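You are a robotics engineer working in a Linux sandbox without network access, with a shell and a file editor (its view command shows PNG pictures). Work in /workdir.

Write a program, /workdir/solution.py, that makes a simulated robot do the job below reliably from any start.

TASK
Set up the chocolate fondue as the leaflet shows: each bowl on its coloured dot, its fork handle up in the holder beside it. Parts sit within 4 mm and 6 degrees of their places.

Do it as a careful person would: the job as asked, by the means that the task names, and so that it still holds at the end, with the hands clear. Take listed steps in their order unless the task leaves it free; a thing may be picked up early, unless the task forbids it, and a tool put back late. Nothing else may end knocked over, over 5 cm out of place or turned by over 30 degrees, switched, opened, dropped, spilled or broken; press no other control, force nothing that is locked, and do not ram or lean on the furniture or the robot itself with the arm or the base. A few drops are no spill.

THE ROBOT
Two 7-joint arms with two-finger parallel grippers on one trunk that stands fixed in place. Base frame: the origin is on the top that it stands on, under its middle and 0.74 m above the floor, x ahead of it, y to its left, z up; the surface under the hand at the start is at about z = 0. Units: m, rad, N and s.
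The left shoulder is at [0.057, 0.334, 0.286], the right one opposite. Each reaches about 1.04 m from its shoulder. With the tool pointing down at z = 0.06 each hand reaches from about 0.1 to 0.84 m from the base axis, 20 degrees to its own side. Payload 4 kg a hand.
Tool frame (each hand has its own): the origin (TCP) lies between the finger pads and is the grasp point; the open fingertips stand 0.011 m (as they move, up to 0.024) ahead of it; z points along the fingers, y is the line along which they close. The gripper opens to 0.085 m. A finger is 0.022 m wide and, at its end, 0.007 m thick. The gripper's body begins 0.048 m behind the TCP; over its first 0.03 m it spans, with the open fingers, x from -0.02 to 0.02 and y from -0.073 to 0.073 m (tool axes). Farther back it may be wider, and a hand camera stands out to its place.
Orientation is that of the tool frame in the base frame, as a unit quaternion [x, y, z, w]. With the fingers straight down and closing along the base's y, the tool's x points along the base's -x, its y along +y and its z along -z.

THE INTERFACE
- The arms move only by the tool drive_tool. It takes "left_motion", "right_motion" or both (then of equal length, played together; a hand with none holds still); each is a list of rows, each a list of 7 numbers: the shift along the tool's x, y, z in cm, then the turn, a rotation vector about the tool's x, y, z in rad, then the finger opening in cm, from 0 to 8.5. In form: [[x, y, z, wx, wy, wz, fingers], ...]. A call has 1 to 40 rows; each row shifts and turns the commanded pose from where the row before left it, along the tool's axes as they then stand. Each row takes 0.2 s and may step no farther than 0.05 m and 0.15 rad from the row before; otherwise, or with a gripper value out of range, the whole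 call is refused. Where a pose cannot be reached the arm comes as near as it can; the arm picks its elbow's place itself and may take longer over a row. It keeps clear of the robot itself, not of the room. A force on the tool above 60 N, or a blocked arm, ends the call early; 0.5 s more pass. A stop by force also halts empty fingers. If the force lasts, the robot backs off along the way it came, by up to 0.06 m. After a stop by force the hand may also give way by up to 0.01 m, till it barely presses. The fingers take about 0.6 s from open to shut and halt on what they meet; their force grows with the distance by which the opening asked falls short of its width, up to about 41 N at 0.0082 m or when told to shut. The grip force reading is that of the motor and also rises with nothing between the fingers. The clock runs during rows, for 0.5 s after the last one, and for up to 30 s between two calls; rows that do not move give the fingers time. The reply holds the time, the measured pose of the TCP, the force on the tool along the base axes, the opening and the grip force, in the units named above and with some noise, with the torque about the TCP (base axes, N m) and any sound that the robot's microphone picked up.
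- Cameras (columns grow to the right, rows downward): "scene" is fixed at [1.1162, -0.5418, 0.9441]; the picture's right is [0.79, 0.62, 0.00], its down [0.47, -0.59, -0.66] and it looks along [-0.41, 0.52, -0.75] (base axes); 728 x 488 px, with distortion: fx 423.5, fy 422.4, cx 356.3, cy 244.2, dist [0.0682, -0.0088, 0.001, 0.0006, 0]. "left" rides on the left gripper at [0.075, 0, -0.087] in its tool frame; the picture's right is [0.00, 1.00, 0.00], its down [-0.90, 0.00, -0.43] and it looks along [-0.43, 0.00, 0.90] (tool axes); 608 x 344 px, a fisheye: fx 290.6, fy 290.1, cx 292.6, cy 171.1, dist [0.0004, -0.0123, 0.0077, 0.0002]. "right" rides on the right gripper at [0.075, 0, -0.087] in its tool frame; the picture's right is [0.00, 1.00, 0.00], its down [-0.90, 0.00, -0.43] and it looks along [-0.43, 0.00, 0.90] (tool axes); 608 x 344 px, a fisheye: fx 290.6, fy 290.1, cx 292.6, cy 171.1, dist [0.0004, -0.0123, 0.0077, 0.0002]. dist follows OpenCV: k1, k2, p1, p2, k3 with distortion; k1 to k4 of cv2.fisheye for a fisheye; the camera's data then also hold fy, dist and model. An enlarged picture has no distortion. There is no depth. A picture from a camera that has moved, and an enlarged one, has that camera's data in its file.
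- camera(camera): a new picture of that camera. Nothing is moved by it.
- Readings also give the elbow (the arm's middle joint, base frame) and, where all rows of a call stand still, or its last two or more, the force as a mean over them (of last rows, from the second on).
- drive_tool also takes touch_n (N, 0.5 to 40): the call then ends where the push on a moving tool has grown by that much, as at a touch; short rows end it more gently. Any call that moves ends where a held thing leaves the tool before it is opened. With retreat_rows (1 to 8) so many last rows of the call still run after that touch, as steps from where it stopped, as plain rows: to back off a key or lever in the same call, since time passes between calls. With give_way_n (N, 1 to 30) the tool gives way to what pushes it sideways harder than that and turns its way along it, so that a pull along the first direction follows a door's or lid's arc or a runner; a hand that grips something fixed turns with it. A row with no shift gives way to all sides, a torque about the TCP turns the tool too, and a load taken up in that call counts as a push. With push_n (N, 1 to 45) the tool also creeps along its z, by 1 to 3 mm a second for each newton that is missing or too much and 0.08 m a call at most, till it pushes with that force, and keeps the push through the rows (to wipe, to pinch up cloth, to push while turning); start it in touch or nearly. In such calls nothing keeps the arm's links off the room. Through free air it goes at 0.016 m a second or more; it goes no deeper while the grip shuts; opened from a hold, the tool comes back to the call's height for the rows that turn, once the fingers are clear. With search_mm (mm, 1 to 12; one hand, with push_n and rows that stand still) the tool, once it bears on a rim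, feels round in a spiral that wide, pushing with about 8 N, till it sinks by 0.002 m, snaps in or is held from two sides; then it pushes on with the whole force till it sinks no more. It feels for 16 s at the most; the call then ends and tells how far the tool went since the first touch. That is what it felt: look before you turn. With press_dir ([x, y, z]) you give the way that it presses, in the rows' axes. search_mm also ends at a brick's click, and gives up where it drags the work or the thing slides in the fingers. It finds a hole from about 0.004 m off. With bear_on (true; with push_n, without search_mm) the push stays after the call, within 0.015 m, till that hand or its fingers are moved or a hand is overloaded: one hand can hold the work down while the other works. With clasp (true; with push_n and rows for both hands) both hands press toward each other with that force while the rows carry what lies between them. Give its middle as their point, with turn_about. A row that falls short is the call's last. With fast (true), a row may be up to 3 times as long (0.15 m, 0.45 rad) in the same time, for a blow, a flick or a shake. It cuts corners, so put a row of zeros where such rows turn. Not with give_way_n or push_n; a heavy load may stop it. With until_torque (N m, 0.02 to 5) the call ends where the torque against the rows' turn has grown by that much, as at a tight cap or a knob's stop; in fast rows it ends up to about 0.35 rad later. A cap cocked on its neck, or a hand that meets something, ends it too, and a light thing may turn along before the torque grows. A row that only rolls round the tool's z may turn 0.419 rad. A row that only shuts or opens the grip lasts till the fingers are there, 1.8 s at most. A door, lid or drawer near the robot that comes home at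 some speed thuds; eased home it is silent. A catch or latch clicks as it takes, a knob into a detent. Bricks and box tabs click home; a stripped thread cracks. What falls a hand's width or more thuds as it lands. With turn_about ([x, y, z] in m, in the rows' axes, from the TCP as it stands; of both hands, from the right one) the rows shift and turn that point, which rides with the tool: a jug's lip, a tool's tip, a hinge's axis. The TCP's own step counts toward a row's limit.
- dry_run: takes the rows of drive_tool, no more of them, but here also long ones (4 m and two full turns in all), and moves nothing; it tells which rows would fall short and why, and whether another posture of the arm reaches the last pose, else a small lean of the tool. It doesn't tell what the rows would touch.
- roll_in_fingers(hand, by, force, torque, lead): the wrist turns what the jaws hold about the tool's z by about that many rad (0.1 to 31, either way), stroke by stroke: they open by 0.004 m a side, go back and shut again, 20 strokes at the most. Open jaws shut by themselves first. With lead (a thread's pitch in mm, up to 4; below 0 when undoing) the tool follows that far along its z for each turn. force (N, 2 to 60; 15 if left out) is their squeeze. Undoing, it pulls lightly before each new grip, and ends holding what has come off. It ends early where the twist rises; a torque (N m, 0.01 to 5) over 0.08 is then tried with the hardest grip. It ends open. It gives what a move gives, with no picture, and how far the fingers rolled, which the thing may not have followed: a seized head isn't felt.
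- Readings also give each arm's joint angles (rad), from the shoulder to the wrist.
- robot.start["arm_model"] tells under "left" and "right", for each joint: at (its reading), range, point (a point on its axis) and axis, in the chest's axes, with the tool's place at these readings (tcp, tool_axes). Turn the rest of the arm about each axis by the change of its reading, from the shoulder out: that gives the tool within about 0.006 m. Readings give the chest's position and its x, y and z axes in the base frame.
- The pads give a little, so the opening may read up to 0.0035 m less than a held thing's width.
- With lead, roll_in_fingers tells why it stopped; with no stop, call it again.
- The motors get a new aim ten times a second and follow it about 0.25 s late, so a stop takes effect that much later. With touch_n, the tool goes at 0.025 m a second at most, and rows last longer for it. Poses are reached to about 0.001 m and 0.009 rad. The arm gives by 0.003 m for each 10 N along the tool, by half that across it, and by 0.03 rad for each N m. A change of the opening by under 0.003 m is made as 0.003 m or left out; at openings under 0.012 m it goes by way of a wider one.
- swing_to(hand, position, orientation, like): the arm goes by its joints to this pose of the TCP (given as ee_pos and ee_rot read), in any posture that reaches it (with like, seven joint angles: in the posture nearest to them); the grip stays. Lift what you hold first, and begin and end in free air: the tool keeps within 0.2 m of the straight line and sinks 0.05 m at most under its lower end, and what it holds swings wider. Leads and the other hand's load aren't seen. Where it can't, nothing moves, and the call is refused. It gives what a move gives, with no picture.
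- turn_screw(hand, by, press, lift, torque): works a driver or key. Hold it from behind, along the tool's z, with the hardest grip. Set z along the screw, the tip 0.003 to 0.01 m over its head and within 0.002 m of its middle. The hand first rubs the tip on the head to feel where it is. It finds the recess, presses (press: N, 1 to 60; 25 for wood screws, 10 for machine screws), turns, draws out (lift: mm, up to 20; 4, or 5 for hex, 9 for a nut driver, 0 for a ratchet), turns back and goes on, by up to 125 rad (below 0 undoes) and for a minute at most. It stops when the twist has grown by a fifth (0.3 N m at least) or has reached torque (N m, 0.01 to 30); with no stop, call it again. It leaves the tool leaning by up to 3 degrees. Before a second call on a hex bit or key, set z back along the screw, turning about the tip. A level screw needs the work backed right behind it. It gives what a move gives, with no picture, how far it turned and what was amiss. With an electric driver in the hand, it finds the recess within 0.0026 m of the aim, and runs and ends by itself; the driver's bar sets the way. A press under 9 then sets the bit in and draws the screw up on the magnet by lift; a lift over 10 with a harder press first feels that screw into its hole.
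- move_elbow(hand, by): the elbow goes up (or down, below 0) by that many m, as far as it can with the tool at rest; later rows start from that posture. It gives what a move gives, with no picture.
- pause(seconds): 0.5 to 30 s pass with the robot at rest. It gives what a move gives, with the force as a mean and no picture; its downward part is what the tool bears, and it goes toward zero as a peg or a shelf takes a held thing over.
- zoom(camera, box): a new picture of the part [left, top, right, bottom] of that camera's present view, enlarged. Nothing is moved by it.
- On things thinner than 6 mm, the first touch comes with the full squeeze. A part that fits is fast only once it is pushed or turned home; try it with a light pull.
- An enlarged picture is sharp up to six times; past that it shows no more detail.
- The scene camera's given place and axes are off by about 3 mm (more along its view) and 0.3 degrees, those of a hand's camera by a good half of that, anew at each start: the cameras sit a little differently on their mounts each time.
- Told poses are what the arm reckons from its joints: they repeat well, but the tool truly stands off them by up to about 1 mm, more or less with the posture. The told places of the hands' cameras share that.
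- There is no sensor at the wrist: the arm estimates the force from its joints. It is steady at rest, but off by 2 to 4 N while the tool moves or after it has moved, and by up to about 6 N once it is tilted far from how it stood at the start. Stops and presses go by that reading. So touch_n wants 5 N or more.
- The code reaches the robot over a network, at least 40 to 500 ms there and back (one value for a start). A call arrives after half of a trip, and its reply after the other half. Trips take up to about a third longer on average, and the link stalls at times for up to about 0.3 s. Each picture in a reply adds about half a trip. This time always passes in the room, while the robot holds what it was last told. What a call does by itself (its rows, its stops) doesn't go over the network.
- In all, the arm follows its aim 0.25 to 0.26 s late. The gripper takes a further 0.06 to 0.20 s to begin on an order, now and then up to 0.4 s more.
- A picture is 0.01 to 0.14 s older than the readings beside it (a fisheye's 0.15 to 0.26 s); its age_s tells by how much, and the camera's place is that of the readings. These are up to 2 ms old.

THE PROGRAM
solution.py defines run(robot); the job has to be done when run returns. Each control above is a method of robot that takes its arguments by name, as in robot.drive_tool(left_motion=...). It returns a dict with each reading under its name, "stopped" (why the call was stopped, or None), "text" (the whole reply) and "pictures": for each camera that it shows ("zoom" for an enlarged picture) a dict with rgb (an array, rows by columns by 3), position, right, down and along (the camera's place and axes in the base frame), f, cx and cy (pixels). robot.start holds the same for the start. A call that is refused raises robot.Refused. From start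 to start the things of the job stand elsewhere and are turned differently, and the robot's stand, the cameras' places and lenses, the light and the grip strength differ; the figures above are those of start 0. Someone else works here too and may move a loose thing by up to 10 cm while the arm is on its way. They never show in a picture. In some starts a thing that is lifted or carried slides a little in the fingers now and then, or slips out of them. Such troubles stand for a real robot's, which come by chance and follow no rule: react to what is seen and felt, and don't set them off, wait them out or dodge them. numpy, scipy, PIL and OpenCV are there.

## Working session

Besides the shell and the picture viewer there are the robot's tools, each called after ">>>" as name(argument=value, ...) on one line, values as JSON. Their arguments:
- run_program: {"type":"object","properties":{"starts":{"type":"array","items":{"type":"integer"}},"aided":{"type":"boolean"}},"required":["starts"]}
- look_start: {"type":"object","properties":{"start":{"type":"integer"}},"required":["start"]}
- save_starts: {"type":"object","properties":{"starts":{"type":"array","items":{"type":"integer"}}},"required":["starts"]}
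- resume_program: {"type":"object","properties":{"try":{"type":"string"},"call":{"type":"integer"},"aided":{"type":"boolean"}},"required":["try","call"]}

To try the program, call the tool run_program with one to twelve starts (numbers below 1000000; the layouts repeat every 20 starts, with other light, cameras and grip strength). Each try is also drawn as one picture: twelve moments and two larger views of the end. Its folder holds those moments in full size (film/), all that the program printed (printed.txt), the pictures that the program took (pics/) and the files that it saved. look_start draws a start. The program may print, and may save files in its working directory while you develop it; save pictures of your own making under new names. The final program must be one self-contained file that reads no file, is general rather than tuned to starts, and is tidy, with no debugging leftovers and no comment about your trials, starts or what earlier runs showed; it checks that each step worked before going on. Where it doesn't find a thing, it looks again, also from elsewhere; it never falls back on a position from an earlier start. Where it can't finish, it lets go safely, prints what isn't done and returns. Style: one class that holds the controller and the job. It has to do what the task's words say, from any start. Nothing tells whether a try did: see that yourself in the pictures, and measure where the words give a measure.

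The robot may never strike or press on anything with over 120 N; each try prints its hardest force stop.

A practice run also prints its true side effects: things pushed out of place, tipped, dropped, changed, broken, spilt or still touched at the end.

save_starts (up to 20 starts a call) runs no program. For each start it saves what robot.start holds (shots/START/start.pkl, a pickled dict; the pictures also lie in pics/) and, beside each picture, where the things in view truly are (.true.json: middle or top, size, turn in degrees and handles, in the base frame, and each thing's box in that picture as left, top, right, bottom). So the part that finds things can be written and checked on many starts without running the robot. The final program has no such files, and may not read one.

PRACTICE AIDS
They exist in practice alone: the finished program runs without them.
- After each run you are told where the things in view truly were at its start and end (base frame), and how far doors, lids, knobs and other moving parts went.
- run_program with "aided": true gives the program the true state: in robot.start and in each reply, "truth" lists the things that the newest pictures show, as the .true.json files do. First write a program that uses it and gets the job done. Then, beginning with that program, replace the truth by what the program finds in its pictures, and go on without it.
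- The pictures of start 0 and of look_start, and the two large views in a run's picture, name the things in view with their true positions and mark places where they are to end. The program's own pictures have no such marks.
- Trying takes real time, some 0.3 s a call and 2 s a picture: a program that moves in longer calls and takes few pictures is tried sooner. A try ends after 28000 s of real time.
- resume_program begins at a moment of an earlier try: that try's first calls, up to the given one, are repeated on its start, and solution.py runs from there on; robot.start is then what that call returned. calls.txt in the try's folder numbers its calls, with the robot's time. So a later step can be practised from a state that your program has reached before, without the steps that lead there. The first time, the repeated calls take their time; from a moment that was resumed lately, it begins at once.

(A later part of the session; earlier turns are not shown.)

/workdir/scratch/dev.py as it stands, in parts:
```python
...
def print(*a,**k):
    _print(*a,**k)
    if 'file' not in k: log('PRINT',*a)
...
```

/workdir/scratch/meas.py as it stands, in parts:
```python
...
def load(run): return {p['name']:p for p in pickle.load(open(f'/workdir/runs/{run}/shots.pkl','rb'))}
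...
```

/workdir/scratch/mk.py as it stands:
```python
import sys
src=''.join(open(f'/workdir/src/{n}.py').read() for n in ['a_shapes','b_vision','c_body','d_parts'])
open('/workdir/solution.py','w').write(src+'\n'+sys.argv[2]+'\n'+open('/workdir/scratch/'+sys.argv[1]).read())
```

```bash
cd /workdir && sed -n 479,720p runs/011_start14/log.txt | cut -c1-170 | grep -v "drive . [0-9]*  \[.*0.00[0-9] w85" | head -200
```

```text
 565.6 #263 INSTALL green fork
 565.6 #263 PICK green fork
 569.9 #264    elbow left [0.45, 0.45, -0.34, 1.93, 0.61, 0.85, 1.26]
 569.9 #264  plan left green fork 0.4s ('lean', 83.1, 'x', [0.99, -0.08, -0.12])
 575.6 #266   m172 green fork [58] e0.74 p0.79 s0.93 d [-1.7, 1.8, 0.1] [-0.0, -0.0, -0.5] err[-0.6, 0.5, -1.3] tilt 90
 575.6 #266   m173 red fork [58] e0.74 p0.97 s0.93 d [-3.0, -0.4, 0.4] [0.0, -0.1, 0.8] err[-0.9, 0.3, -1.8] tilt 90
 575.6 #266   m174 yellow fork [58] e0.78 p1.00 s0.79 d [-0.7, -0.1, 0.2] [-0.0, -0.0, 0.6] err[-0.5, -0.3, -0.8] tilt 90
 575.6 #266   m175 blue fork [58] e0.75 p1.00 s0.93 d [-2.6, -0.4, 0.2] [-0.0, -0.0, 0.4] err[0.0, -0.3, -0.9] tilt 90
 578.3 #267    drive l 1  [568.0, 228.0, 107.0] err [0.2, 0.0, -0.1] 0.003 w17.5 F [-1.4, -2.1, 0.2] 
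 579.9 #268    drive l 4  [562.0, 240.0, 69.0] err [-0.2, -0.2, -0.0] 0.005 w17.5 F [1.0, -1.2, 0.6] 
 582.1 #269    drive l 7 {'touch_n': 9} [560.0, 245.0, 52.0] err [-0.1, -0.1, -0.1] 0.007 w17.5 F [1.2, -1.9, -0.6] 
 584.3 #270    stopped: stopped in row 5 (left hand): the force on the tool changed by as much as was asked; the commanded pose now li
 584.3 #270    drive l 5 {'touch_n': 9} [560.0, 247.0, 45.0] err [0.4, -0.8, 3.9] 0.009 w17.5 F [0.1, -1.2, -0.7] 
 584.3 #270 PRINT green fork: the fingers didn't close on the green fork
 585.5 #271    drive l 1  [559.0, 247.0, 44.0] err [-0.1, 0.0, -0.2] 0.000 w23.6 F [0.1, -1.1, -0.7] 
 587.5 #272    drive l 6  [559.0, 248.0, 90.0] err [-0.1, 0.1, 0.1] 0.000 w23.6 F [0.5, -1.1, -1.4] 
 587.5 #272 INSTALL green fork
 587.5 #272 PICK green fork
 587.5 #272 FIND green fork
 589.8 #273    drive l 7  [539.0, 258.0, 221.0] err [0.6, 0.6, 0.4] 0.007 w23.6 F [1.2, -1.4, -0.5] 
 595.9 #277   m176 green fork [59, 60] e0.78 p0.89 s0.89 d [1.0, -5.1, 12.5] [0.3, 1.6, 0.9] err[0.3, -2.2, -3.8] tilt 90
 595.9 #277   m177 green fork [59, 60] e0.52 p0.40 s0.90 d [1.1, -5.6, 6.3] [-0.0, 0.4, 0.8] err[-20.2, -6.9, -8.3] tilt 90
 595.9 #277   m178 green fork [59, 60] e0.55 p0.42 s0.91 d [-0.4, -3.5, 7.9] [0.0, 0.1, -0.9] err[21.8, -14.2, -6.3] tilt 90
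 595.9 #277   m179 green fork [59, 60] e0.39 p0.08 s0.83 d [-2.7, -4.5, 5.0] [0.0, 0.0, 0.7] err[34.4, -18.2, -8.9] tilt 90
 595.9 #277   m180 green fork [59, 60] e0.82 p0.89 s0.99 d [-1.5, -5.5, -0.2] [0.1, 0.4, 2.8] err[0.7, 0.1, 0.1] tilt 90
 595.9 #277   m181 green fork [59, 60] e0.54 p0.57 s0.99 d [0.0, -0.6, 2.3] [-0.0, 0.3, 0.4] err[23.2, -9.5, 2.8] tilt 90
 595.9 #277   m182 green fork [59, 60] e0.53 p0.34 s0.99 d [0.4, 0.0, 1.0] [0.1, 0.3, -0.1] err[-21.7, 1.6, 1.5] tilt 90
 595.9 #277  spot green fork True 2.2s [400.8, 273.6, 23.6]
 595.9 #277    elbow left [0.07, 0.57, 0.39, 1.48, -0.49, 1.3, -0.95]
 595.9 #277  plan left green fork 0.3s ('lean', 83.1, 'x', [0.99, -0.09, -0.12])
 603.5 #279   m183 green fork [61] e0.76 p0.79 s0.95 d [-0.6, -1.6, 0.1] [0.0, 0.0, 0.2] err[0.1, -1.1, 0.1] tilt 90
 603.5 #279   m184 red fork [61] e0.75 p0.97 s0.93 d [-0.5, 0.2, 0.0] [-0.0, -0.0, -0.1] err[-0.4, 0.3, -1.8] tilt 90
 603.5 #279   m185 yellow fork [61] e0.80 p1.00 s0.92 d [-0.5, -0.3, -0.1] [0.0, -0.0, 0.1] err[-0.0, -0.5, -0.8] tilt 90
 603.5 #279   m186 blue fork [61] e0.72 p1.00 s0.93 d [-0.6, 0.3, -0.0] [-0.0, -0.0, -0.1] err[-0.6, -0.2, -1.0] tilt 90
 606.0 #280    drive l 1  [566.0, 230.0, 110.0] err [-0.0, 0.0, 0.2] 0.001 w18.0 F [0.8, -0.2, -0.8] 
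 607.7 #281    drive l 4  [562.0, 240.0, 70.0] err [0.5, 0.4, -0.7] 0.006 w18.0 F [1.4, 0.0, -0.1] 
 609.9 #282    drive l 7 {'touch_n': 9} [560.0, 245.0, 54.0] err [0.0, 0.0, 0.9] 0.006 w18.0 F [0.0, -2.7, -0.4] 
 611.9 #283    drive l 6 {'touch_n': 9} [559.0, 248.0, 42.0] err [-0.3, -0.1, -0.1] 0.006 w18.0 F [0.4, -2.4, -0.5] 
 613.1 #284    drive l 1  [559.0, 248.0, 41.0] err [0.0, 0.0, -0.2] 0.002 w12.0 F [0.3, -2.4, -0.5] 
 615.3 #285    drive l 7  [559.0, 248.0, 96.0] err [0.0, -0.2, -0.3] 0.003 w12.0 F [0.1, -0.4, -0.8] 
 615.3 #285 PUT left green fork
 625.8 #287    drive l 43  [340.0, -24.0, 254.0] err [1.3, 0.1, 2.1] 0.006 w12.0 F [2.3, -0.1, 1.8] [-0.1, 1.1, -0.7, 1.6, -0.7, 1.4, 2.3]
 640.5 #292   m187 green fork [62, 63] e0.74 p0.81 s0.71 d [0.0, 0.9, 2.6] [0.2, 0.2, -0.2] err[0.1, 0.4, 2.3] tilt 0
 640.5 #292   m188 green fork [62, 63] e0.74 p0.81 s0.71 d [0.0, 0.9, 2.6] [0.2, 0.2, -0.1] err[0.1, 0.4, 2.3] tilt 0
 640.5 #292   m189 board [62, 63] e0.67 p0.44 s0.39 d [0.0, 0.3, 0.1] [0.0, 0.0, -0.1] err[-0.0, 0.0, -0.4] tilt 0
 640.5 #292   m190 board [62, 63] e0.67 p0.44 s0.39 d [0.0, 0.2, 0.1] [0.0, 0.0, -0.1] err[0.0, -0.0, -0.4] tilt 0
 646.3 #293    drive l 9 {'touch_n': 8} [338.0, -24.0, 235.0] err [0.3, 0.3, -0.3] 0.008 w12.0 F [0.4, -1.7, 1.8] 
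 647.9 #294    drive l 4 {'touch_n': 8} [337.0, -24.0, 229.0] err [-0.5, 0.0, 0.4] 0.010 w12.0 F [-0.2, -1.7, 2.0] 
 649.5 #295    drive l 4 {'touch_n': 8} [338.0, -24.0, 225.0] err [0.1, -0.6, 0.2] 0.004 w12.0 F [2.0, 0.0, 2.1] 
 653.5 #296    drive l 16 {'touch_n': 8} [337.0, -23.0, 183.0] err [-0.3, 1.0, -1.0] 0.005 w12.0 F [1.8, -2.0, 0.9] 
 655.3 #297    drive l 4 {'touch_n': 8} [335.0, -26.0, 180.0] err [1.0, 0.1, 0.3] 0.008 w12.0 F [3.4, 0.0, 0.8] 
 656.9 #298    stopped: stopped in row 4 (left hand): the force on the tool changed by as much as was asked; the commanded pose now li
 656.9 #298    drive l 5 {'touch_n': 8} [333.0, -26.0, 179.0] err [-0.5, -0.2, 7.6] 0.005 w12.0 F [0.7, -0.5, 2.7] 
 658.3 #299    drive l 1  [333.0, -26.0, 179.0] err [0.2, 0.0, -0.1] 0.001 w30.4 F [0.7, -0.2, 2.6] 
 660.3 #300    drive l 6  [365.0, 6.0, 184.0] err [0.3, -0.1, -0.2] 0.002 w30.4 F [0.2, -2.0, 0.3] 
 660.3 #300 CHECK right green fork
 666.4 #304   m191 board [64, 65] e0.60 p0.66 s0.38 d [-0.0, 0.0, -0.2] [0.0, -0.0, -0.0] err[-0.0, 0.1, -0.6] tilt 0
 666.4 #304   m192 board [64, 65] e0.60 p0.67 s0.38 d [0.0, -0.0, -0.3] [0.0, 0.0, -0.1] err[0.0, 0.0, -0.7] tilt 0
 666.4 #304   m193 green fork [64, 65] e0.72 p0.84 s0.82 d [2.1, 1.7, -2.2] [0.6, -0.6, 0.0] err[-0.3, 0.1, 0.0] tilt 2
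 666.4 #304   m194 green fork [64, 65] e0.73 p0.87 s0.82 d [2.2, 1.8, -3.7] [0.6, -0.6, -0.0] err[-0.3, 0.2, -1.5] tilt 2
 666.4 #304 INSTALL red fork
 666.4 #304 PICK red fork
 673.2 #305    elbow right [-0.02, 0.17, 0.27, 1.7, -0.04, 1.28, 1.87]
 675.4 #306    elbow left [0.16, 1.06, -0.06, 1.54, -0.98, 1.7, 2.67]
 675.4 #306  plan left red fork 0.4s ('lean', 90.0, 'x', [0.99, -0.11, -0.01])
 683.6 #307    drive l 35  [563.0, 292.0, 105.0] err [0.8, -0.3, -1.0] 0.004 w30.4 F [1.0, -0.8, 1.6] [0.8, 0.9, 1.0, 1.6, -0.5, 1.0, 0.4]
 685.2 #309   m195 red fork [66] e0.74 p0.78 s0.91 d [0.2, 0.2, -0.0] [-0.0, -0.0, -0.4] err[-0.3, -0.1, -1.8] tilt 90
 685.2 #309   m196 yellow fork [66] e0.78 p0.85 s0.95 d [-0.1, 0.4, -0.1] [-0.0, -0.0, -0.2] err[-0.1, -0.4, -0.9] tilt 90
 685.2 #309   m197 blue fork [66] e0.75 p0.80 s0.93 d [-0.1, 0.0, -0.0] [-0.0, -0.0, -0.1] err[-0.7, -0.4, -1.0] tilt 90
 687.7 #310    drive l 1  [563.0, 291.0, 105.0] err [0.1, 0.2, -0.1] 0.001 w17.5 F [0.7, -0.2, 1.3] 
 689.3 #311    drive l 4  [562.0, 302.0, 67.0] err [-0.4, 0.3, -0.4] 0.002 w17.5 F [1.1, -1.7, 0.0] 
 691.5 #312    drive l 7 {'touch_n': 9} [564.0, 306.0, 50.0] err [0.4, 0.2, 0.4] 0.004 w17.5 F [-0.5, -1.0, -0.4] 
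 693.3 #313    stopped: stopped in row 5 (left hand): the force on the tool changed by as much as was asked; the commanded pose now li
 693.3 #313    drive l 5 {'touch_n': 9} [563.0, 307.0, 45.0] err [-0.0, -2.0, 7.1] 0.003 w17.5 F [0.0, -2.1, -1.3] 
 693.3 #313 PRINT red fork: the fingers didn't close on the red fork
 694.9 #314    drive l 1  [563.0, 307.0, 45.0] err [0.0, -0.2, 0.0] 0.008 w23.6 F [0.8, -1.2, -1.0] 
 697.0 #315    drive l 6  [563.0, 306.0, 91.0] err [-0.1, -0.8, 0.8] 0.000 w23.6 F [0.2, -1.8, -2.9] 
 697.0 #315 INSTALL red fork
 697.0 #315 PICK red fork
 697.0 #315 FIND red fork
 699.2 #316    drive l 7  [545.0, 317.0, 220.0] err [0.1, 0.1, 0.0] 0.006 w23.6 F [0.5, -0.5, -2.4] 
 705.4 #320   m198 red fork [67, 68] e0.85 p0.88 s0.89 d [3.0, -4.7, 8.2] [-0.2, -1.0, 2.9] err[1.1, 1.8, -4.7] tilt 90
 705.4 #320   m199 red fork [67, 68] e0.61 p0.32 s0.90 d [3.2, -1.5, 8.6] [-0.0, -0.3, 3.6] err[29.8, -1.7, -5.0] tilt 90
 705.4 #320   m200 red fork [67, 68] e0.43 p0.44 s0.79 d [3.2, 0.6, 0.6] [0.2, 0.0, -1.9] err[178.8, 238.9, -13.7] tilt 90
 705.4 #320   m201 red fork [67, 68] e0.45 p0.50 s0.67 d [-3.4, 0.3, -0.9] [-0.1, -0.0, 1.0] err[179.0, 182.1, -14.7] tilt 90
 705.4 #320   m202 red fork [67, 68] e0.85 p0.88 s0.99 d [-5.2, -2.2, -4.7] [0.0, -0.0, 3.0] err[1.5, 1.2, -3.7] tilt 90
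 705.4 #320   m203 red fork [67, 68] e0.64 p0.32 s0.99 d [-6.4, -0.1, -5.9] [-0.2, -1.1, 2.3] err[23.8, -1.7, -3.3] tilt 90
 705.4 #320   m204 red fork [67, 68] e0.43 p0.54 s0.81 d [-0.2, 0.3, -0.2] [0.1, 0.0, -0.8] err[176.1, 237.9, 0.6] tilt 90
 705.4 #320   m205 red fork [67, 68] e0.30 p0.44 s0.90 d [0.0, -0.0, 0.0] [-0.0, 0.0, 0.0] err[174.3, 258.7, 1.0] tilt 90
 705.4 #320  spot red fork True 2.4s [407.6, 333.4, 19.2]
 710.0 #321    elbow left [0.55, 0.63, 0.39, 1.37, 0.05, 1.3, 1.17]
 710.0 #321  plan left red fork 0.3s ('lean', 83.1, 'x', [0.99, -0.09, -0.11])
 713.9 #323   m206 red fork [69] e0.76 p0.78 s0.90 d [-2.2, -0.2, -0.4] [-0.0, -0.1, -0.1] err[-0.8, 0.8, -3.9] tilt 90
 713.9 #323   m207 yellow fork [69] e0.78 p0.87 s0.93 d [-0.8, 0.5, -0.0] [-0.0, -0.0, -0.2] err[0.1, -0.2, -0.9] tilt 90
 713.9 #323   m208 blue fork [69] e0.76 p0.80 s0.93 d [-0.7, 3.5, 0.0] [-0.0, -0.0, -2.2] err[0.1, -0.2, -0.9] tilt 90
 716.6 #324    drive l 1  [572.0, 291.0, 106.0] err [-0.1, 0.1, 0.2] 0.001 w18.0 F [-0.1, -2.1, 0.3] 
 718.2 #325    drive l 4  [567.0, 301.0, 66.0] err [0.3, -0.0, -0.8] 0.005 w18.0 F [0.0, -1.7, -0.8] 
 720.4 #326    drive l 7 {'touch_n': 9} [564.0, 306.0, 50.0] err [-0.8, 0.0, 0.0] 0.002 w18.0 F [-0.6, 0.4, -0.7] 
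 722.2 #327    drive l 5 {'touch_n': 9} [565.0, 306.0, 42.0] err [0.8, -2.5, 4.1] 0.010 w18.0 F [0.2, -5.1, 6.1] 
 723.6 #328    drive l 1  [565.0, 308.0, 43.0] err [0.1, 1.3, 0.6] 0.010 w12.0 F [0.3, -3.9, 6.1] 
 725.9 #329    drive l 7  [564.0, 308.0, 94.0] err [-0.7, 1.0, -4.4] 0.004 w11.5 F [1.3, -0.9, -3.2] 
 725.9 #329 PUT left red fork
 736.0 #331    drive l 41  [482.0, -17.0, 252.0] err [0.6, -0.0, 0.7] 0.004 w11.5 F [1.5, -0.8, 1.2] [0.0, 0.9, -0.1, 1.7, -1.3, 1.5, 2.6]
 746.1 #335   m209 red fork [70, 71] e0.82 p0.74 s0.72 d [-0.3, 2.6, 2.8] [0.6, 0.0, -0.0] err[-1.0, 0.5, 1.9] tilt 1
 746.1 #335   m210 board [70, 71] e0.66 p0.57 s0.41 d [-0.4, -0.2, -0.3] [0.0, 0.0, 0.0] err[-0.4, -0.1, -0.9] tilt 0
 746.1 #335   m211 board [70, 71] e0.66 p0.57 s0.41 d [-0.5, -0.1, -0.3] [0.0, 0.0, 0.1] err[-0.5, 0.0, -0.9] tilt 0
 751.3 #336    drive l 8 {'touch_n': 8} [481.0, -18.0, 235.0] err [0.1, 0.5, 0.5] 0.005 w11.5 F [1.4, -0.8, 1.8] 
 753.0 #337    drive l 4 {'touch_n': 8} [481.0, -19.0, 228.0] err [-0.1, -0.6, -0.6] 0.008 w11.5 F [1.4, 0.5, 1.7] 
 754.4 #338    drive l 3 {'touch_n': 8} [481.0, -19.0, 224.0] err [0.1, -0.5, -0.2] 0.007 w11.5 F [1.0, 0.0, 2.6] 
 758.4 #339    drive l 16 {'touch_n': 8} [481.0, -18.0, 183.0] err [0.0, 0.2, -0.1] 0.005 w11.5 F [2.1, -0.6, 2.6] 
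 760.0 #340    drive l 4 {'touch_n': 8} [479.0, -22.0, 179.0] err [0.3, 0.5, -0.2] 0.004 w11.5 F [2.0, 2.4, 3.2] 
 761.8 #341    stopped: stopped in row 5 (left hand): the force on the tool changed by as much as was asked; the commanded pose now li
 761.8 #341    drive l 5 {'touch_n': 8} [478.0, -23.0, 178.0] err [-0.5, -0.3, 7.8] 0.014 w11.5 F [1.1, 0.7, 1.9] 
 763.2 #342    drive l 1  [479.0, -22.0, 178.0] err [0.5, 0.5, -0.1] 0.003 w30.4 F [1.3, 0.0, 1.8] 
 765.3 #343    drive l 6  [491.0, 22.0, 184.0] err [0.2, 0.8, 0.5] 0.002 w30.4 F [1.5, -2.0, 0.2] 
 765.3 #343 CHECK right red fork
 772.3 #347   m212 board [72, 73] e0.64 p0.38 s0.38 d [0.2, 0.1, 0.1] [0.0, 0.0, -0.0] err[-0.2, 0.0, -0.8] tilt 0
 772.3 #347   m213 board [72, 73] e0.64 p0.38 s0.38 d [0.1, 0.3, 0.1] [0.0, 0.0, 0.0] err[-0.3, 0.2, -0.8] tilt 0
 772.3 #347   m214 red fork [72, 73] e0.66 p0.60 s0.81 d [0.5, 5.6, -1.1] [5.7, -2.8, 0.0] err[-1.9, -0.5, 1.4] tilt 7
 772.3 #347   m215 red fork [72, 73] e0.67 p0.67 s0.81 d [3.2, 5.5, -2.4] [5.6, -3.7, 0.0] err[-0.6, -0.3, 0.1] tilt 7
 772.3 #347   m216 red fork [72, 73] e0.72 p0.62 s0.81 d [-2.2, 1.4, 0.4] [0.7, 0.8, 0.1] err[-1.6, 0.1, 0.5] tilt 7
 784.1 #349   m217 board [72, 73, 74] e0.61 p0.39 s0.35 d [0.1, -0.1, 0.1] [0.0, 0.0, -0.0] err[-0.1, -0.1, -0.7] tilt 0
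 784.1 #349   m218 board [72, 73, 74] e0.61 p0.39 s0.35 d [0.1, -0.1, 0.1] [-0.0, 0.0, -0.0] err[-0.1, -0.1, -0.7] tilt 0
 784.1 #349   m219 red fork [72, 73, 74] e0.69 p0.65 s0.83 d [2.0, -0.9, 0.1] [-0.3, -0.7, -0.1] err[-0.7, -0.3, 0.5] tilt 7
 784.1 #349   m220 red fork [72, 73, 74] e0.69 p0.66 s0.83 d [2.2, -0.9, 0.2] [-0.3, -0.8, -0.1] err[-0.6, -0.3, 0.6] tilt 7
 784.1 #349 PRINT red fork: the red fork doesn't stand in its place
 784.1 #349 INSTALL red fork
 784.1 #349 PICK red fork
 791.9 #350    drive l 17  [420.0, 420.0, 301.0] err [-0.5, -0.5, 1.4] 0.005 w30.4 F [1.9, -2.2, -1.4] [0.1, 0.2, 0.4, 1.7, -0.1, 1.3, 1.9]
 791.9 #350    elbow left [0.11, 0.17, 0.42, 1.71, -0.07, 1.28, 1.9]
 791.9 #350    elbow right [0.44, 0.17, -0.3, 1.72, 0.19, 0.99, 2.67]
 791.9 #350  plan right red fork 0.3s ('lean', 0.0, 'x', [-0.71, 0.71, 0.02])
 795.7 #351    drive r 14  [460.0, -60.0, 257.0] err [-0.0, -0.5, 0.2] 0.011 w85.2 F [-0.1, 1.4, 2.6] 
 795.7 #352   m221 red fork [75] e0.67 p0.63 s0.86 d [1.2, -0.3, -0.1] [-0.0, -0.0, -0.0] err[0.4, -0.6, 0.5] tilt 7
 798.0 #353    drive r 1  [460.0, -60.0, 257.0] err [-0.2, 0.3, 0.0] 0.008 w17.5 F [-0.2, 0.8, 1.2] 
 799.6 #354    drive r 4  [464.0, -55.0, 217.0] err [0.1, 0.6, 0.3] 0.004 w17.5 F [0.4, -2.5, 0.7] 
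 801.9 #355    drive r 7 {'touch_n': 9} [465.0, -54.0, 200.0] err [-0.1, -0.4, 0.4] 0.009 w17.5 F [0.4, 1.0, 1.3] 
 803.7 #356    drive r 5 {'touch_n': 9} [466.0, -52.0, 186.0] err [0.0, 0.1, -1.0] 0.004 w17.5 F [1.2, -1.4, 0.2] 
 804.9 #357    drive r 1  [466.0, -52.0, 186.0] err [0.2, 0.2, 0.0] 0.000 w11.5 F [1.2, -0.9, 1.0] 
 807.1 #358    drive r 7  [467.0, -52.0, 242.0] err [0.1, -0.2, 0.4] 0.000 w11.5 F [0.1, 0.2, -0.7] 
 807.1 #358 PUT right red fork
 809.0 #359    drive r 5  [476.0, -36.0, 261.0] err [-0.3, 0.2, 0.4] 0.004 w11.5 F [-0.6, -1.2, 1.6] 
 809.0 #360   m222 red fork [76] e0.78 p0.64 s0.64 d [0.3, -1.2, 0.1] [-0.2, 0.0, -0.0] err[0.8, -1.1, -0.1] tilt 0
 809.0 #360   m223 board [76] e0.27 p0.23 s0.10 d [0.2, -0.1, -0.0] [0.0, 0.0, 0.0] err[0.1, -0.2, -0.7] tilt 0
 809.0 #360   m224 board [76] e0.27 p0.23 s0.10 d [0.2, -0.1, -0.1] [0.0, 0.0, 0.0] err[0.1, -0.2, -0.7] tilt 0
 809.0 #360 FIND board
 813.7 #361    drive l 11  [415.0, 110.0, 205.0] err [1.3, -0.6, 0.2] 0.006 w30.4 F [1.2, -0.8, 0.7] 
 821.3 #365   m225 board [77, 78] e0.75 p0.67 s0.38 d [0.0, -0.2, -0.3] [-0.2, -0.2, -0.0] err[0.5, -0.6, -1.1] tilt 0
 821.3 #365  spot board True 1.7s [400.6, 32.3, -0.6]
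 825.0 #366    drive r 3  [476.0, -36.0, 261.0] err [0.1, 0.4, 0.2] 0.005 w11.5 F [-0.4, -1.0, 1.9] 
 827.2 #368    elbow left [1.25, 0.32, 0.08, 1.85, 0.73, 0.86, 1.51]
 843.3 #370   m226 red fork [79, 80] e0.89 p0.73 s0.67 d [-0.8, 1.3, 2.2] [0.1, -0.2, 0.0] err[-0.1, 0.6, 1.7] tilt 0
 843.3 #370   m227 board [79, 80] e0.60 p0.09 s0.28 d [-0.2, 0.4, 0.2] [-0.0, 0.0, -0.1] err[0.3, -0.2, -1.0] tilt 0
 843.3 #370   m228 board [79, 80] e0.60 p0.09 s0.28 d [-0.2, 0.4, 0.2] [-0.0, 0.0, -0.1] err[0.3, -0.2, -0.9] tilt 0
 848.4 #371    drive r 8 {'touch_n': 8} [477.0, -37.0, 244.0] err [0.2, 0.6, -0.2] 0.010 w11.5 F [0.6, -1.3, -0.3] 
 850.0 #372    drive r 4 {'touch_n': 8} [477.0, -38.0, 239.0] err [0.2, -0.4, 0.4] 0.003 w11.5 F [1.2, 0.0, 0.1] 
 851.6 #373    drive r 4 {'touch_n': 8} [477.0, -37.0, 234.0] err [-0.3, 0.5, -0.1] 0.005 w11.5 F [-0.5, 0.5, 1.1] 
 855.6 #374    drive r 16 {'touch_n': 8} [476.0, -37.0, 192.0] err [-0.5, 0.2, -1.0] 0.005 w11.5 F [-0.6, 2.1, 1.9] 
 857.2 #375    drive r 4 {'touch_n': 8} [479.0, -33.0, 189.0] err [-0.2, 0.1, -0.2] 0.003 w11.5 F [-1.0, 0.5, 0.3] 
 859.0 #376    stopped: stopped in row 5 (right hand): the force on the tool changed by as much as was asked; the commanded pose now l
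 859.0 #376    drive r 5 {'touch_n': 8} [479.0, -33.0, 188.0] err [-0.2, 0.5, 7.3] 0.002 w11.5 F [-0.3, 0.3, 2.4] 
 860.2 #377    drive r 1  [480.0, -32.0, 188.0] err [0.5, 0.6, 0.0] 0.009 w18.4 F [1.0, 0.4, 1.4] 
 862.2 #378    drive r 6  [480.0, -32.0, 232.0] err [0.0, -0.1, -0.2] 0.000 w18.4 F [1.3, 2.5, 1.6] 
 862.2 #378 CHECK right red fork
 864.5 #379    drive r 7  [443.0, -1.0, 313.0] err [0.6, 0.1, -0.3] 0.007 w18.4 F [-1.8, 0.7, 2.6] 
 870.7 #383   m229 board [81, 82] e0.49 p0.49 s0.19 d [-0.1, 0.2, -0.0] [0.0, 0.0, -0.0] err[0.2, -0.0, -1.0] tilt 0
 870.7 #383   m230 board [81, 82] e0.49 p0.49 s0.19 d [-0.1, 0.2, -0.0] [0.0, 0.0, -0.0] err[0.2, 0.0, -1.0] tilt 0
 870.7 #383   m231 red fork [81, 82] e0.67 p0.59 s0.82 d [-0.5, -2.4, -0.7] [-1.1, 0.4, -0.0] err[-0.6, -0.3, 1.0] tilt 2
 870.7 #383   m232 red fork [81, 82] e0.71 p0.55 s0.82 d [1.7, -3.9, 2.9] [-2.0, -1.3, 0.0] err[-0.9, -0.4, 4.6] tilt 2
 870.7 #383 INSTALL yellow fork
 870.7 #383 PICK yellow fork
 889.0 #386    elbow right [0.46, 0.2, 0.86, 1.72, -0.16, 1.29, -1.66]
 889.0 #386    elbow left [1.2, 0.99, 0.25, 0.61, 0.32, 1.85, 1.11]
 889.0 #386  plan left yellow fork 0.4s ('lean', 83.1, 'x', [0.99, -0.12, -0.13])
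 894.7 #388   m233 yellow fork [83] e0.77 p0.79 s0.92 d [-1.2, 2.4, 0.0] [0.0, -0.0, 0.9] err[-1.0, -0.4, -0.8] tilt 90
 894.7 #388   m234 blue fork [83] e0.77 p0.93 s0.93 d [-0.4, 2.3, -0.5] [0.0, -0.0, 0.9] err[-0.1, -0.5, -1.4] tilt 90
 897.1 #389    drive l 1  [535.0, 347.0, 110.0] err [0.3, 0.2, 0.0] 0.002 w18.4 F [0.5, -2.5, -0.5] 
 898.8 #390    drive l 4  [529.0, 352.0, 71.0] err [-0.2, 0.1, -0.3] 0.009 w18.4 F [1.7, -1.5, 1.0] 
 901.0 #391    drive l 7 {'touch_n': 9} [528.0, 352.0, 54.0] err [0.4, -0.4, 0.6] 0.006 w18.4 F [1.0, -0.3, 1.0] 
 902.8 #392    drive l 5 {'touch_n': 9} [525.0, 352.0, 41.0] err [-0.8, -0.3, -0.2] 0.006 w18.4 F [2.2, 0.1, 0.7] 
 904.2 #393    drive l 1  [526.0, 353.0, 42.0] err [1.2, 0.7, 0.6] 0.000 w11.5 F [1.2, -1.1, 0.6] 
 906.5 #394    drive l 7  [526.0, 353.0, 96.0] err [-0.4, -0.1, -0.5] 0.000 w11.5 F [0.3, -0.8, -0.4] 
 906.5 #394 PUT left yellow fork
 913.2 #395    drive l 29  [333.0, 119.0, 207.0] err [-0.1, -0.6, -0.2] 0.002 w11.5 F [2.4, 0.0, 0.1] [-0.4, 1.0, -0.4, 1.9, -0.8, 1.4, 2.7]
 926.1 #399   m235 yellow fork [84, 85] e0.74 p0.65 s0.68 d [0.2, -0.0, 2.8] [-0.4, -0.0, -0.0] err[-0.5, -0.4, 3.1] tilt 0
 926.1 #399   m236 yellow fork [84, 85] e0.74 p0.66 s0.68 d [0.2, -0.1, 2.8] [-0.4, -0.0, -0.1] err[-0.5, -0.4, 3.2] tilt 0
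 926.1 #399   m237 board [84, 85] e0.54 p0.43 s0.30 d [-0.0, 0.1, 0.3] [0.0, 0.0, 0.1] err[0.2, 0.1, -0.7] tilt 0
 926.1 #399   m238 board [84, 85] e0.54 p0.43 s0.30 d [-0.0, 0.1, 0.3] [0.0, 0.0, 0.1] err[0.2, 0.1, -0.7] tilt 0
 931.4 #400    drive l 8 {'touch_n': 8} [333.0, 119.0, 191.0] err [0.1, -0.1, -0.1] 0.008 w11.5 F [1.9, -2.1, 2.4] 
 933.1 #401    drive l 4 {'touch_n': 8} [333.0, 119.0, 185.0] err [0.2, -0.2, 0.1] 0.008 w11.5 F [1.6, -1.1, 2.6] 
 934.7 #402    drive l 4 {'touch_n': 8} [333.0, 119.0, 181.0] err [0.0, -0.1, -0.4] 0.007 w11.5 F [1.6, -0.8, 4.2] 
 938.7 #403    drive l 16 {'touch_n': 8} [333.0, 119.0, 140.0] err [0.2, -0.3, -0.1] 0.008 w11.5 F [1.4, -0.9, 2.3] 
 940.3 #404    drive l 4 {'touch_n': 8} [330.0, 116.0, 137.0] err [-0.3, 0.4, 0.6] 0.011 w11.5 F [2.8, -1.8, 2.9] 
 941.9 #405    stopped: stopped in row 4 (left hand): the force on the tool changed by as much as was asked; the commanded pose now li
 941.9 #405    drive l 5 {'touch_n': 8} [330.0, 116.0, 135.0] err [-0.3, 0.3, 8.1] 0.004 w11.5 F [0.4, -1.2, 2.1] 
 943.1 #406    drive l 1  [331.0, 116.0, 135.0] err [0.1, 0.1, 0.0] 0.003 w30.4 F [0.5, -0.8, 1.9] 
 945.1 #407    drive l 6  [353.0, 155.0, 142.0] err [0.1, 0.2, 0.3] 0.002 w30.4 F [0.7, -1.4, 2.3] 
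 945.1 #407 CHECK right yellow fork
 952.4 #411   m239 board [86, 87] e0.58 p0.47 s0.36 d [-0.3, 0.1, 0.1] [0.0, 0.0, -0.0] err[-0.1, 0.2, -0.6] tilt 0
 952.4 #411   m240 board [86, 87] e0.58 p0.47 s0.36 d [-0.3, 0.1, 0.1] [0.0, 0.0, -0.1] err[-0.1, 0.2, -0.6] tilt 0
```

```bash
cd /workdir
python3 scratch/mk.py forkexp.py "SCRIPT='''print('z',T[:3,2],'x',T[:3,0],T[:3,3]); go(1.6,0,3,-4.5); go(1.6,0,-4,-4.5,touch_n=8); still(3.0); look('open'); back(3.0); look('back'); still(0); go(-30,0,0,0,pace=.008); 
for s in (2,4,5,6,7):
    go(s-11.5,0,0,0,pace=.002); look('push%d'%s); go(s-14.5,0,0,0); look('off')
go(-40,0,0,0,pace=.008); robot.pause(seconds=20); look('end')'''"
```

```text
(no output)
```

>>> resume_program(try="011_start1", call=267, aided=true)

```text
start 1: the program ran to its end; ended at 567 s after 31 calls; force stops 0; side effects: none; picture: runs/014_start1/film.png
truly, at the start (base frame, m): fondue board middle [0.48, -0.01, 0.032], turned 90.0 degrees; black leg middle [0.655, -0.308, 0.049], turned 92.0 degrees; black leg middle [0.654, -0.261, 0.049], turned 92.0 degrees; black leg middle [0.653, -0.214, 0.049], turned 92.0 degrees; pink tealight middle [0.536, -0.4, 0.013], turned 50.0 degrees; pot ring middle [0.533, -0.261, 0.01], turned -168.0 degrees; fondue pot middle [0.625, -0.397, 0.036], turned 92.0 degrees; red dip bowl middle [0.635, 0.431, 0.023], turned 88.0 degrees; red fondue fork middle [0.559, 0.292, 0.023], turned 88.0 degrees; green dip bowl middle [0.589, 0.369, 0.023], turned 88.0 degrees; green fondue fork middle [0.556, 0.232, 0.023], turned 88.0 degrees; yellow dip bowl middle [0.542, 0.435, 0.023], turned 88.0 degrees; yellow fondue fork middle [0.56, 0.322, 0.023], turned 88.0 degrees; blue dip bowl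 middle [0.497, 0.373, 0.023], turned 88.0 degrees; blue fondue fork middle [0.558, 0.262, 0.023], turned 88.0 degrees; fondue set leaflet middle [0.204, -0.058, 0.133], turned 90.0 degrees
truly, at the end (base frame, m): fondue board middle [0.48, -0.01, 0.032], turned 90.0 degrees; black leg middle [0.508, 0.038, 0.062], turned 92.0 degrees; black leg middle [0.508, -0.058, 0.062], turned 92.0 degrees; pink tealight middle [0.481, -0.01, 0.026], turned 50.0 degrees; pot ring middle [0.484, -0.017, 0.098], turned -150.0 degrees; fondue pot middle [0.481, -0.009, 0.105], turned 93.0 degrees; red dip bowl middle [0.521, -0.121, 0.036], turned 147.0 degrees; red fondue fork middle [0.555, -0.075, 0.104], turned 112.0 degrees; green dip bowl middle [0.44, -0.122, 0.036], turned 88.0 degrees; green fondue fork middle [0.556, 0.233, 0.023], turned 88.0 degrees; yellow dip bowl middle [0.44, 0.102, 0.036], turned 58.0 degrees; yellow fondue fork middle [0.559, 0.322, 0.023], turned 88.0 degrees; blue dip bowl middle [0.52, 0.103, 0.036], turned 73.0 degrees; blue fondue fork middle [0.557, 0.263, 0.023], turned 88.0 degrees; pot tray middle [0.578, -0.323, 0.013], turned 92.0 degrees; fondue set leaflet middle [0.185, -0.068, 0.133], turned 86.0 degrees
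z [ 0.86254994  0.49029777 -0.12496278] x [0.10692537 0.06476479 0.99215548] [ 0.5394 -0.0897  0.1864]
 d [-11.8  -0.3  -6.6] [-0.2 -4.6 -0.2] [-0.4  3.   1.4] 0.0116 
 d [-10.6  -0.2  -8.9] [-0.5 -4.7 -0.1] [-1.8  3.2  6.1] 0.0116 
 d [-10.3  -0.1  -8.6] [-0.5 -4.6  0.1] [-0.6  2.3  1.4] 0.0296 
open [ -7.8   4.4 103. ] 7 103.0 [0.017, 0.189]
 d [-54.3  -0.3  -9.9] [-0.3 -4.2  0.2] [ 0.   2.6 -0.5] 0.0296 
back [ -7.8   4.4 103. ] 7 103.0 [0.017, 0.189]
 d [-54.6  -0.7  -8.8] [-0.5 -4.6  0.2] [-0.1  1.6 -1.2] 0.0 
 d [-31.1   1.  -11.2] [ 0.7 -0.1  0.1] [-0.   2.6  0.1] 0.0 
 d [-9.2  0.  -8.4] [-0.1  0.   0.1] [-1.8  1.3  0. ] 0.0 
push2 [ -1.5   5.5 103. ] 5 112.0 [0.018, 0.189]
 d [-12.3  -0.6  -7.6] [-0.1  0.  -0.4] [-0.2  3.  -0.2] 0.0 
off [ -3.2   6.4 103. ] 6 112.0 [0.018, 0.189]
 d [-8.1  0.5 -8.2] [-0.1  0.1  0. ] [-1.1  1.1  1.2] 0.0 
push4 [ -1.5   5.5 104. ] 5 112.0 [0.018, 0.189]
 d [-10.    0.   -7.9] [-0.1  0.   0.1] [-1.7  2.   0.9] 0.0 
off [-1.00e-01  5.80e+00  1.04e+02] 5 112.0 [0.018, 0.189]
 d [-6.4 -0.2 -8.3] [-0.1  0.  -0.1] [-1.1  2.3  1. ] 0.0 
push5 [-1.00e-01  5.80e+00  1.04e+02] 5 112.0 [0.018, 0.189]
 d [-9.3  0.  -8.2] [-0.1  0.1  0.1] [-0.9  2.8  1.5] 0.0 
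off [-1.00e-01  5.80e+00  1.04e+02] 5 112.0 [0.018, 0.189]
 d [-5.6  0.2 -7.6] [ 0.2 -0.4 -0. ] [-0.1  1.8  2.2] 0.0 
push6 [  0.7   5.3 104. ] 4 112.0 [0.018, 0.189]
 d [-8.9 -0.3 -8.1] [-0.1  0.1 -0.1] [1.  2.1 1.7] 0.0 
off [  0.7   5.3 104. ] 4 112.0 [0.018, 0.189]
 d [-4.7  0.5 -7.7] [-0.1  0.1 -0.1] [0.1 1.8 0.4] 0.0 
push7 [  0.7   5.3 104. ] 4 112.0 [0.018, 0.189]
 d [-7.2  0.2 -8.3] [0. 0. 0.] [1.3 2.8 1.4] 0.0 
off [  1.6   4.8 104. ] 4 112.0 [0.018, 0.189]
 d [-39.9   0.2  -8.3] [0. 0. 0.] [-0.7  2.   0.8] 0.0 
end [  1.6   4.8 104. ] 4 112.0 [0.018, 0.189]
```

```bash
cd /workdir && ls start0 start0/pics shots/1 shots/1/pics; python3 - <<'E'
import json
d=json.load(open('/workdir/shots/1/pics/000_scene.true.json')) if __import__('os').path.exists('/workdir/shots/1/pics/000_scene.true.json') else None
print(json.dumps(d)[:2500])
E
```

```text
shots/1:
pics
start.pkl

shots/1/pics:
000_left.json
000_left.png
000_left.true.json
000_right.json
000_right.png
000_right.true.json
000_scene.json
000_scene.png
000_scene.true.json

start0:
pics

start0/pics:
000_left.json
000_left.png
000_right.json
000_right.png
000_scene.json
000_scene.png
{"time_s": 0.0, "things": [{"name": "fondue board", "centre": [0.48, -0.01, 0.032], "size": [0.3, 0.19, 0.063], "yaw": 90.0, "tilt": 0, "foot_top_z": [0.0, 0.063], "box": [345, 178, 478, 293]}, {"name": "black leg", "centre": [0.655, -0.308, 0.049], "size": [0.012, 0.012, 0.087], "yaw": 92.0, "tilt": 0, "foot_top_z": [0.005, 0.092], "box": [286, 159, 293, 181]}, {"name": "black leg", "centre": [0.654, -0.261, 0.049], "size": [0.012, 0.012, 0.087], "yaw": 92.0, "tilt": 0, "foot_top_z": [0.005, 0.092], "box": [294, 170, 302, 191]}, {"name": "black leg", "centre": [0.653, -0.214, 0.049], "size": [0.012, 0.012, 0.087], "yaw": 92.0, "tilt":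 0, "foot_top_z": [0.005, 0.092], "box": [303, 181, 310, 202]}, {"name": "pink tealight", "centre": [0.536, -0.4, 0.013], "size": [0.038, 0.038, 0.016], "yaw": 50.0, "tilt": 0, "foot_top_z": [0.005, 0.021], "box": [308, 140, 321, 154]}, {"name": "pot ring", "centre": [0.533, -0.261, 0.01], "size": [0.112, 0.112, 0.009], "yaw": -168.0, "tilt": 0, "foot_top_z": [0.005, 0.014], "box": [323, 165, 364, 196]}, {"name": "fondue pot", "centre": [0.625, -0.397, 0.036], "size": [0.094, 0.093, 0.061], "yaw": 92.0, "tilt": 0, "foot_top_z": [0.005, 0.066], "box": [267, 133, 303, 169]}, {"name": "red dip bowl", "centre": [0.635, 0.431, 0.023], "size": [0.056, 0.056, 0.035], "yaw": 88.0, "tilt": 0, "foot_top_z": [0.005, 0.04], "box": [463, 403, 497, 440]}, {"name": "red fondue fork", "centre": [0.559, 0.292, 0.023], "size": [0.012, 0.012, 0.171], "yaw": 88.0, "tilt": 90, "foot_top_z": [0.015, 0.03], "box": [425, 321, 496, 362]}, {"name": "green dip bowl", "centre": [0.589, 0.369, 0.023], "size": [0.056, 0.056, 0.035], "yaw": 88.0, "tilt": 0, "foot_top_z": [0.005, 0.04], "box": [460, 363, 493, 396]}, {"name": "green fondue fork", "centre": [0.556, 0.232, 0.023], "size": [0.012, 0.012, 0.171], "yaw": 88.0, "tilt": 90, "foot_top_z": [0.015, 0.03], "box": [409, 299, 478, 337]}, {"name": "yellow dip bowl", "centre": [0.542, 0.435, 0.023], "size": [0.056, 0.056, 0.035], "yaw": 88.0, "tilt": 0, "foot_top_z": [0.005, 0.04], "box": [502, 379, 537, 414]}, {"name": "yellow fondue fork", "centre": [0.56, 0.322, 0.023], "size": [0.012, 0.012, 0.171], "yaw": 88.0, "tilt": 90, "foot_top_z": [0.015, 0.03], "box": [434, 332, 506, 376]}, {"name": "blue dip bowl", "centre": [0.497, 0.373, 0.023], "size": [0.056, 0.056, 0.035], "yaw": 88.0, "tilt": 0, "foot_top_z": [0.005, 0.04], "box": [499, 342, 531, 373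]}, {"name": "blue fondue fork", "centre": [0.558, 0.26
```

View /workdir/start0/pics/000_scene.png

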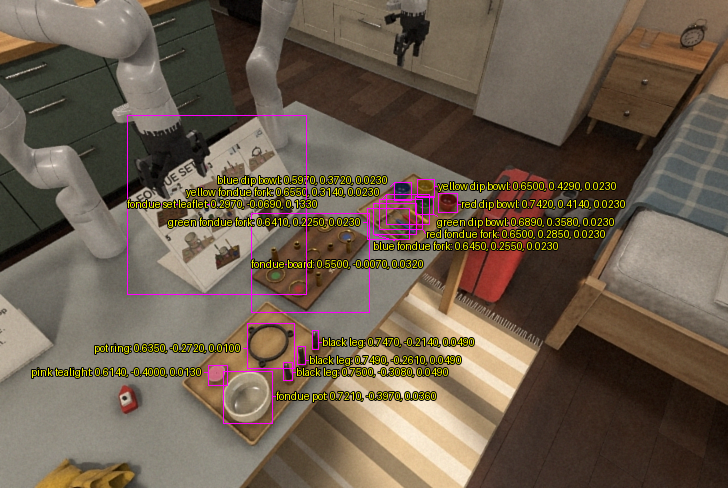

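```bash
cd /workdir && python3 - <<'E'
import pickle,numpy as np
for r in ('011_start1','011_start14'):
    D=pickle.load(open(f'runs/{r}/dev.pkl','rb')); last={}
    print(r)
    for v in D['views']:
        for t in v['truth'] or []:
            n=t['name']
            if 'leg' in n: continue
            c=np.array(t['centre'])
            if n in last and np.linalg.norm(c-last[n][0])>0.0016 and ('tray' in n or 'leaflet' in n or 'board' in n or (abs(c[1])>0.18 and c[2]<0.04)):
                print('  ',n,'call',last[n][1],'->',v['call'],last[n][0],c,t['yaw'])
            last[n]=(c,v['call'])
E
```

```text
011_start1
011_start14
   green dip bowl call 165 -> 177 [0.53  0.396 0.023] [0.528 0.398 0.023] 70.0
   blue fondue fork call 309 -> 318 [0.489 0.292 0.023] [0.487 0.292 0.023] 81.0
   yellow fondue fork call 323 -> 333 [0.495 0.352 0.023] [0.495 0.356 0.023] 84.0
   blue fondue fork call 323 -> 333 [0.487 0.292 0.023] [0.487 0.296 0.023] 82.0
   fork tray call 323 -> 352 [0.5   0.372 0.012] [0.499 0.376 0.012] 83.0
```

```bash
cd /workdir && python3 - <<'E'
import pickle,numpy as np
for r in ('011_start1','011_start14'):
    D=pickle.load(open(f'runs/{r}/dev.pkl','rb'))
    print(r,[(v['call'],t['centre'],t['yaw']) for v in D['views'] for t in v['truth'] or [] if 'leaflet' in t['name']][::3][:12])
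E
ls runs/011_start1 runs/014_start1; cat runs/011_start1/printed.txt | head; grep -n "drive" runs/011_start1/log.txt | head -12 | cut -c1-150
```

```text
011_start1 [(4, [0.204, -0.058, 0.133], 90.0), (14, [0.204, -0.058, 0.133], 90.0), (26, [0.204, -0.058, 0.133], 90.0), (51, [0.204, -0.058, 0.133], 90.0), (72, [0.204, -0.058, 0.133], 90.0), (101, [0.204, -0.058, 0.133], 90.0), (122, [0.204, -0.058, 0.133], 90.0), (143, [0.204, -0.058, 0.133], 90.0), (164, [0.204, -0.058, 0.133], 90.0), (187, [0.204, -0.058, 0.133], 90.0), (303, [0.204, -0.058, 0.133], 90.0), (332, [0.204, -0.058, 0.133], 90.0)]
011_start14 [(6, [0.17, -0.048, 0.133], 88.0), (13, [0.17, -0.048, 0.133], 88.0), (25, [0.17, -0.048, 0.133], 88.0), (50, [0.17, -0.048, 0.133], 88.0), (77, [0.17, -0.048, 0.133], 88.0), (98, [0.17, -0.048, 0.133], 88.0), (119, [0.17, -0.048, 0.133], 88.0), (140, [0.17, -0.048, 0.133], 88.0), (161, [0.17, -0.048, 0.133], 88.0), (200, [0.17, -0.048, 0.133], 88.0), (289, [0.17, -0.048, 0.133], 88.0), (304, [0.17, -0.048, 0.133], 88.0)]
runs/011_start1:
calls.txt
dev.pkl
film
film.png
log.txt
pics
printed.txt
solution.py

runs/014_start1:
calls.txt
film
film.png
pics
printed.txt
solution.py
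red fork: the red fork doesn't stand in its place
green fork: the green fork doesn't stand in its place
green fork: the green fork doesn't stand in its place
blue fork: the blue fork doesn't stand in its place
blue fork: the blue fork doesn't go into its place
blue fork: the blue fork doesn't stand in its place
yellow fork: the yellow fork doesn't stand in its place
The fondue is set up.
2:   3.8 #1    drive l 16  [420.0, 420.0, 300.0] err [-0.1, 0.1, -0.3] 0.003 w85.2 F [-1.3, -1.9, 0.7] [-0.9, 0.3, -0.9, 1.7, 0.2, 1.3, 1.6]
4:   7.8 #3    drive r 9  [438.0, 22.0, 211.0] err [-0.7, -0.4, -0.6] 0.006 w85.2 F [0.8, -0.4, 1.2] 
5:  10.5 #5    drive r 10  [527.0, -22.0, 219.0] err [0.7, 0.0, -0.2] 0.005 w85.2 F [0.7, 1.0, 0.8] 
9:  16.0 #7    drive r 14  [419.0, -420.0, 301.0] err [-0.6, 0.5, 0.7] 0.004 w85.2 F [0.8, 1.7, 1.2] 
12:  22.1 #9    drive l 23  [482.0, -10.0, 130.0] err [3.1, 0.2, -0.5] 0.008 w85.2 F [-0.3, 2.6, 0.3] [0.8, 0.7, 0.1, 1.4, -0.1, 1.0, -1.6]
14:  26.4 #11    drive l 16  [479.0, -10.0, 240.0] err [0.4, 0.2, -0.4] 0.005 w85.2 F [1.0, -0.8, -1.7] [0.5, 0.6, -0.3, 1.2, 0.2, 1.3, -0.1]
16:  30.8 #13    drive l 16  [478.0, -10.0, 129.0] err [-0.8, -0.3, -0.6] 0.006 w85.2 F [-2.1, -1.4, 0.3] [0.3, 0.8, -0.7, 1.4, 0.5, 1.1, 1.3]
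19:  34.2 #15    drive l 11  [520.0, 263.0, 211.0] err [0.5, 1.0, -1.0] 0.004 w85.2 F [-1.3, -0.5, 0.1] 
20:  37.0 #17    drive l 10  [558.0, 353.0, 219.0] err [0.1, -0.0, -1.0] 0.007 w85.2 F [0.2, -0.7, -0.8] 
58:  46.4 #19    drive l 8  [419.0, 421.0, 299.0] err [-1.2, 1.0, -1.3] 0.007 w85.2 F [0.5, -0.2, 1.3] 
61:  50.7 #21    drive r 14  [480.0, -10.0, 131.0] err [-0.0, 0.5, 0.7] 0.006 w85.2 F [1.3, 2.1, 1.9] 
63:  55.1 #23    drive r 16  [480.0, -10.0, 240.0] err [0.3, 0.8, 0.4] 0.004 w85.2 F [2.3, 1.1, 2.2] [0.6, 0.6, -0.2, 1.3, 0.1, 1.3, -0.1]
```

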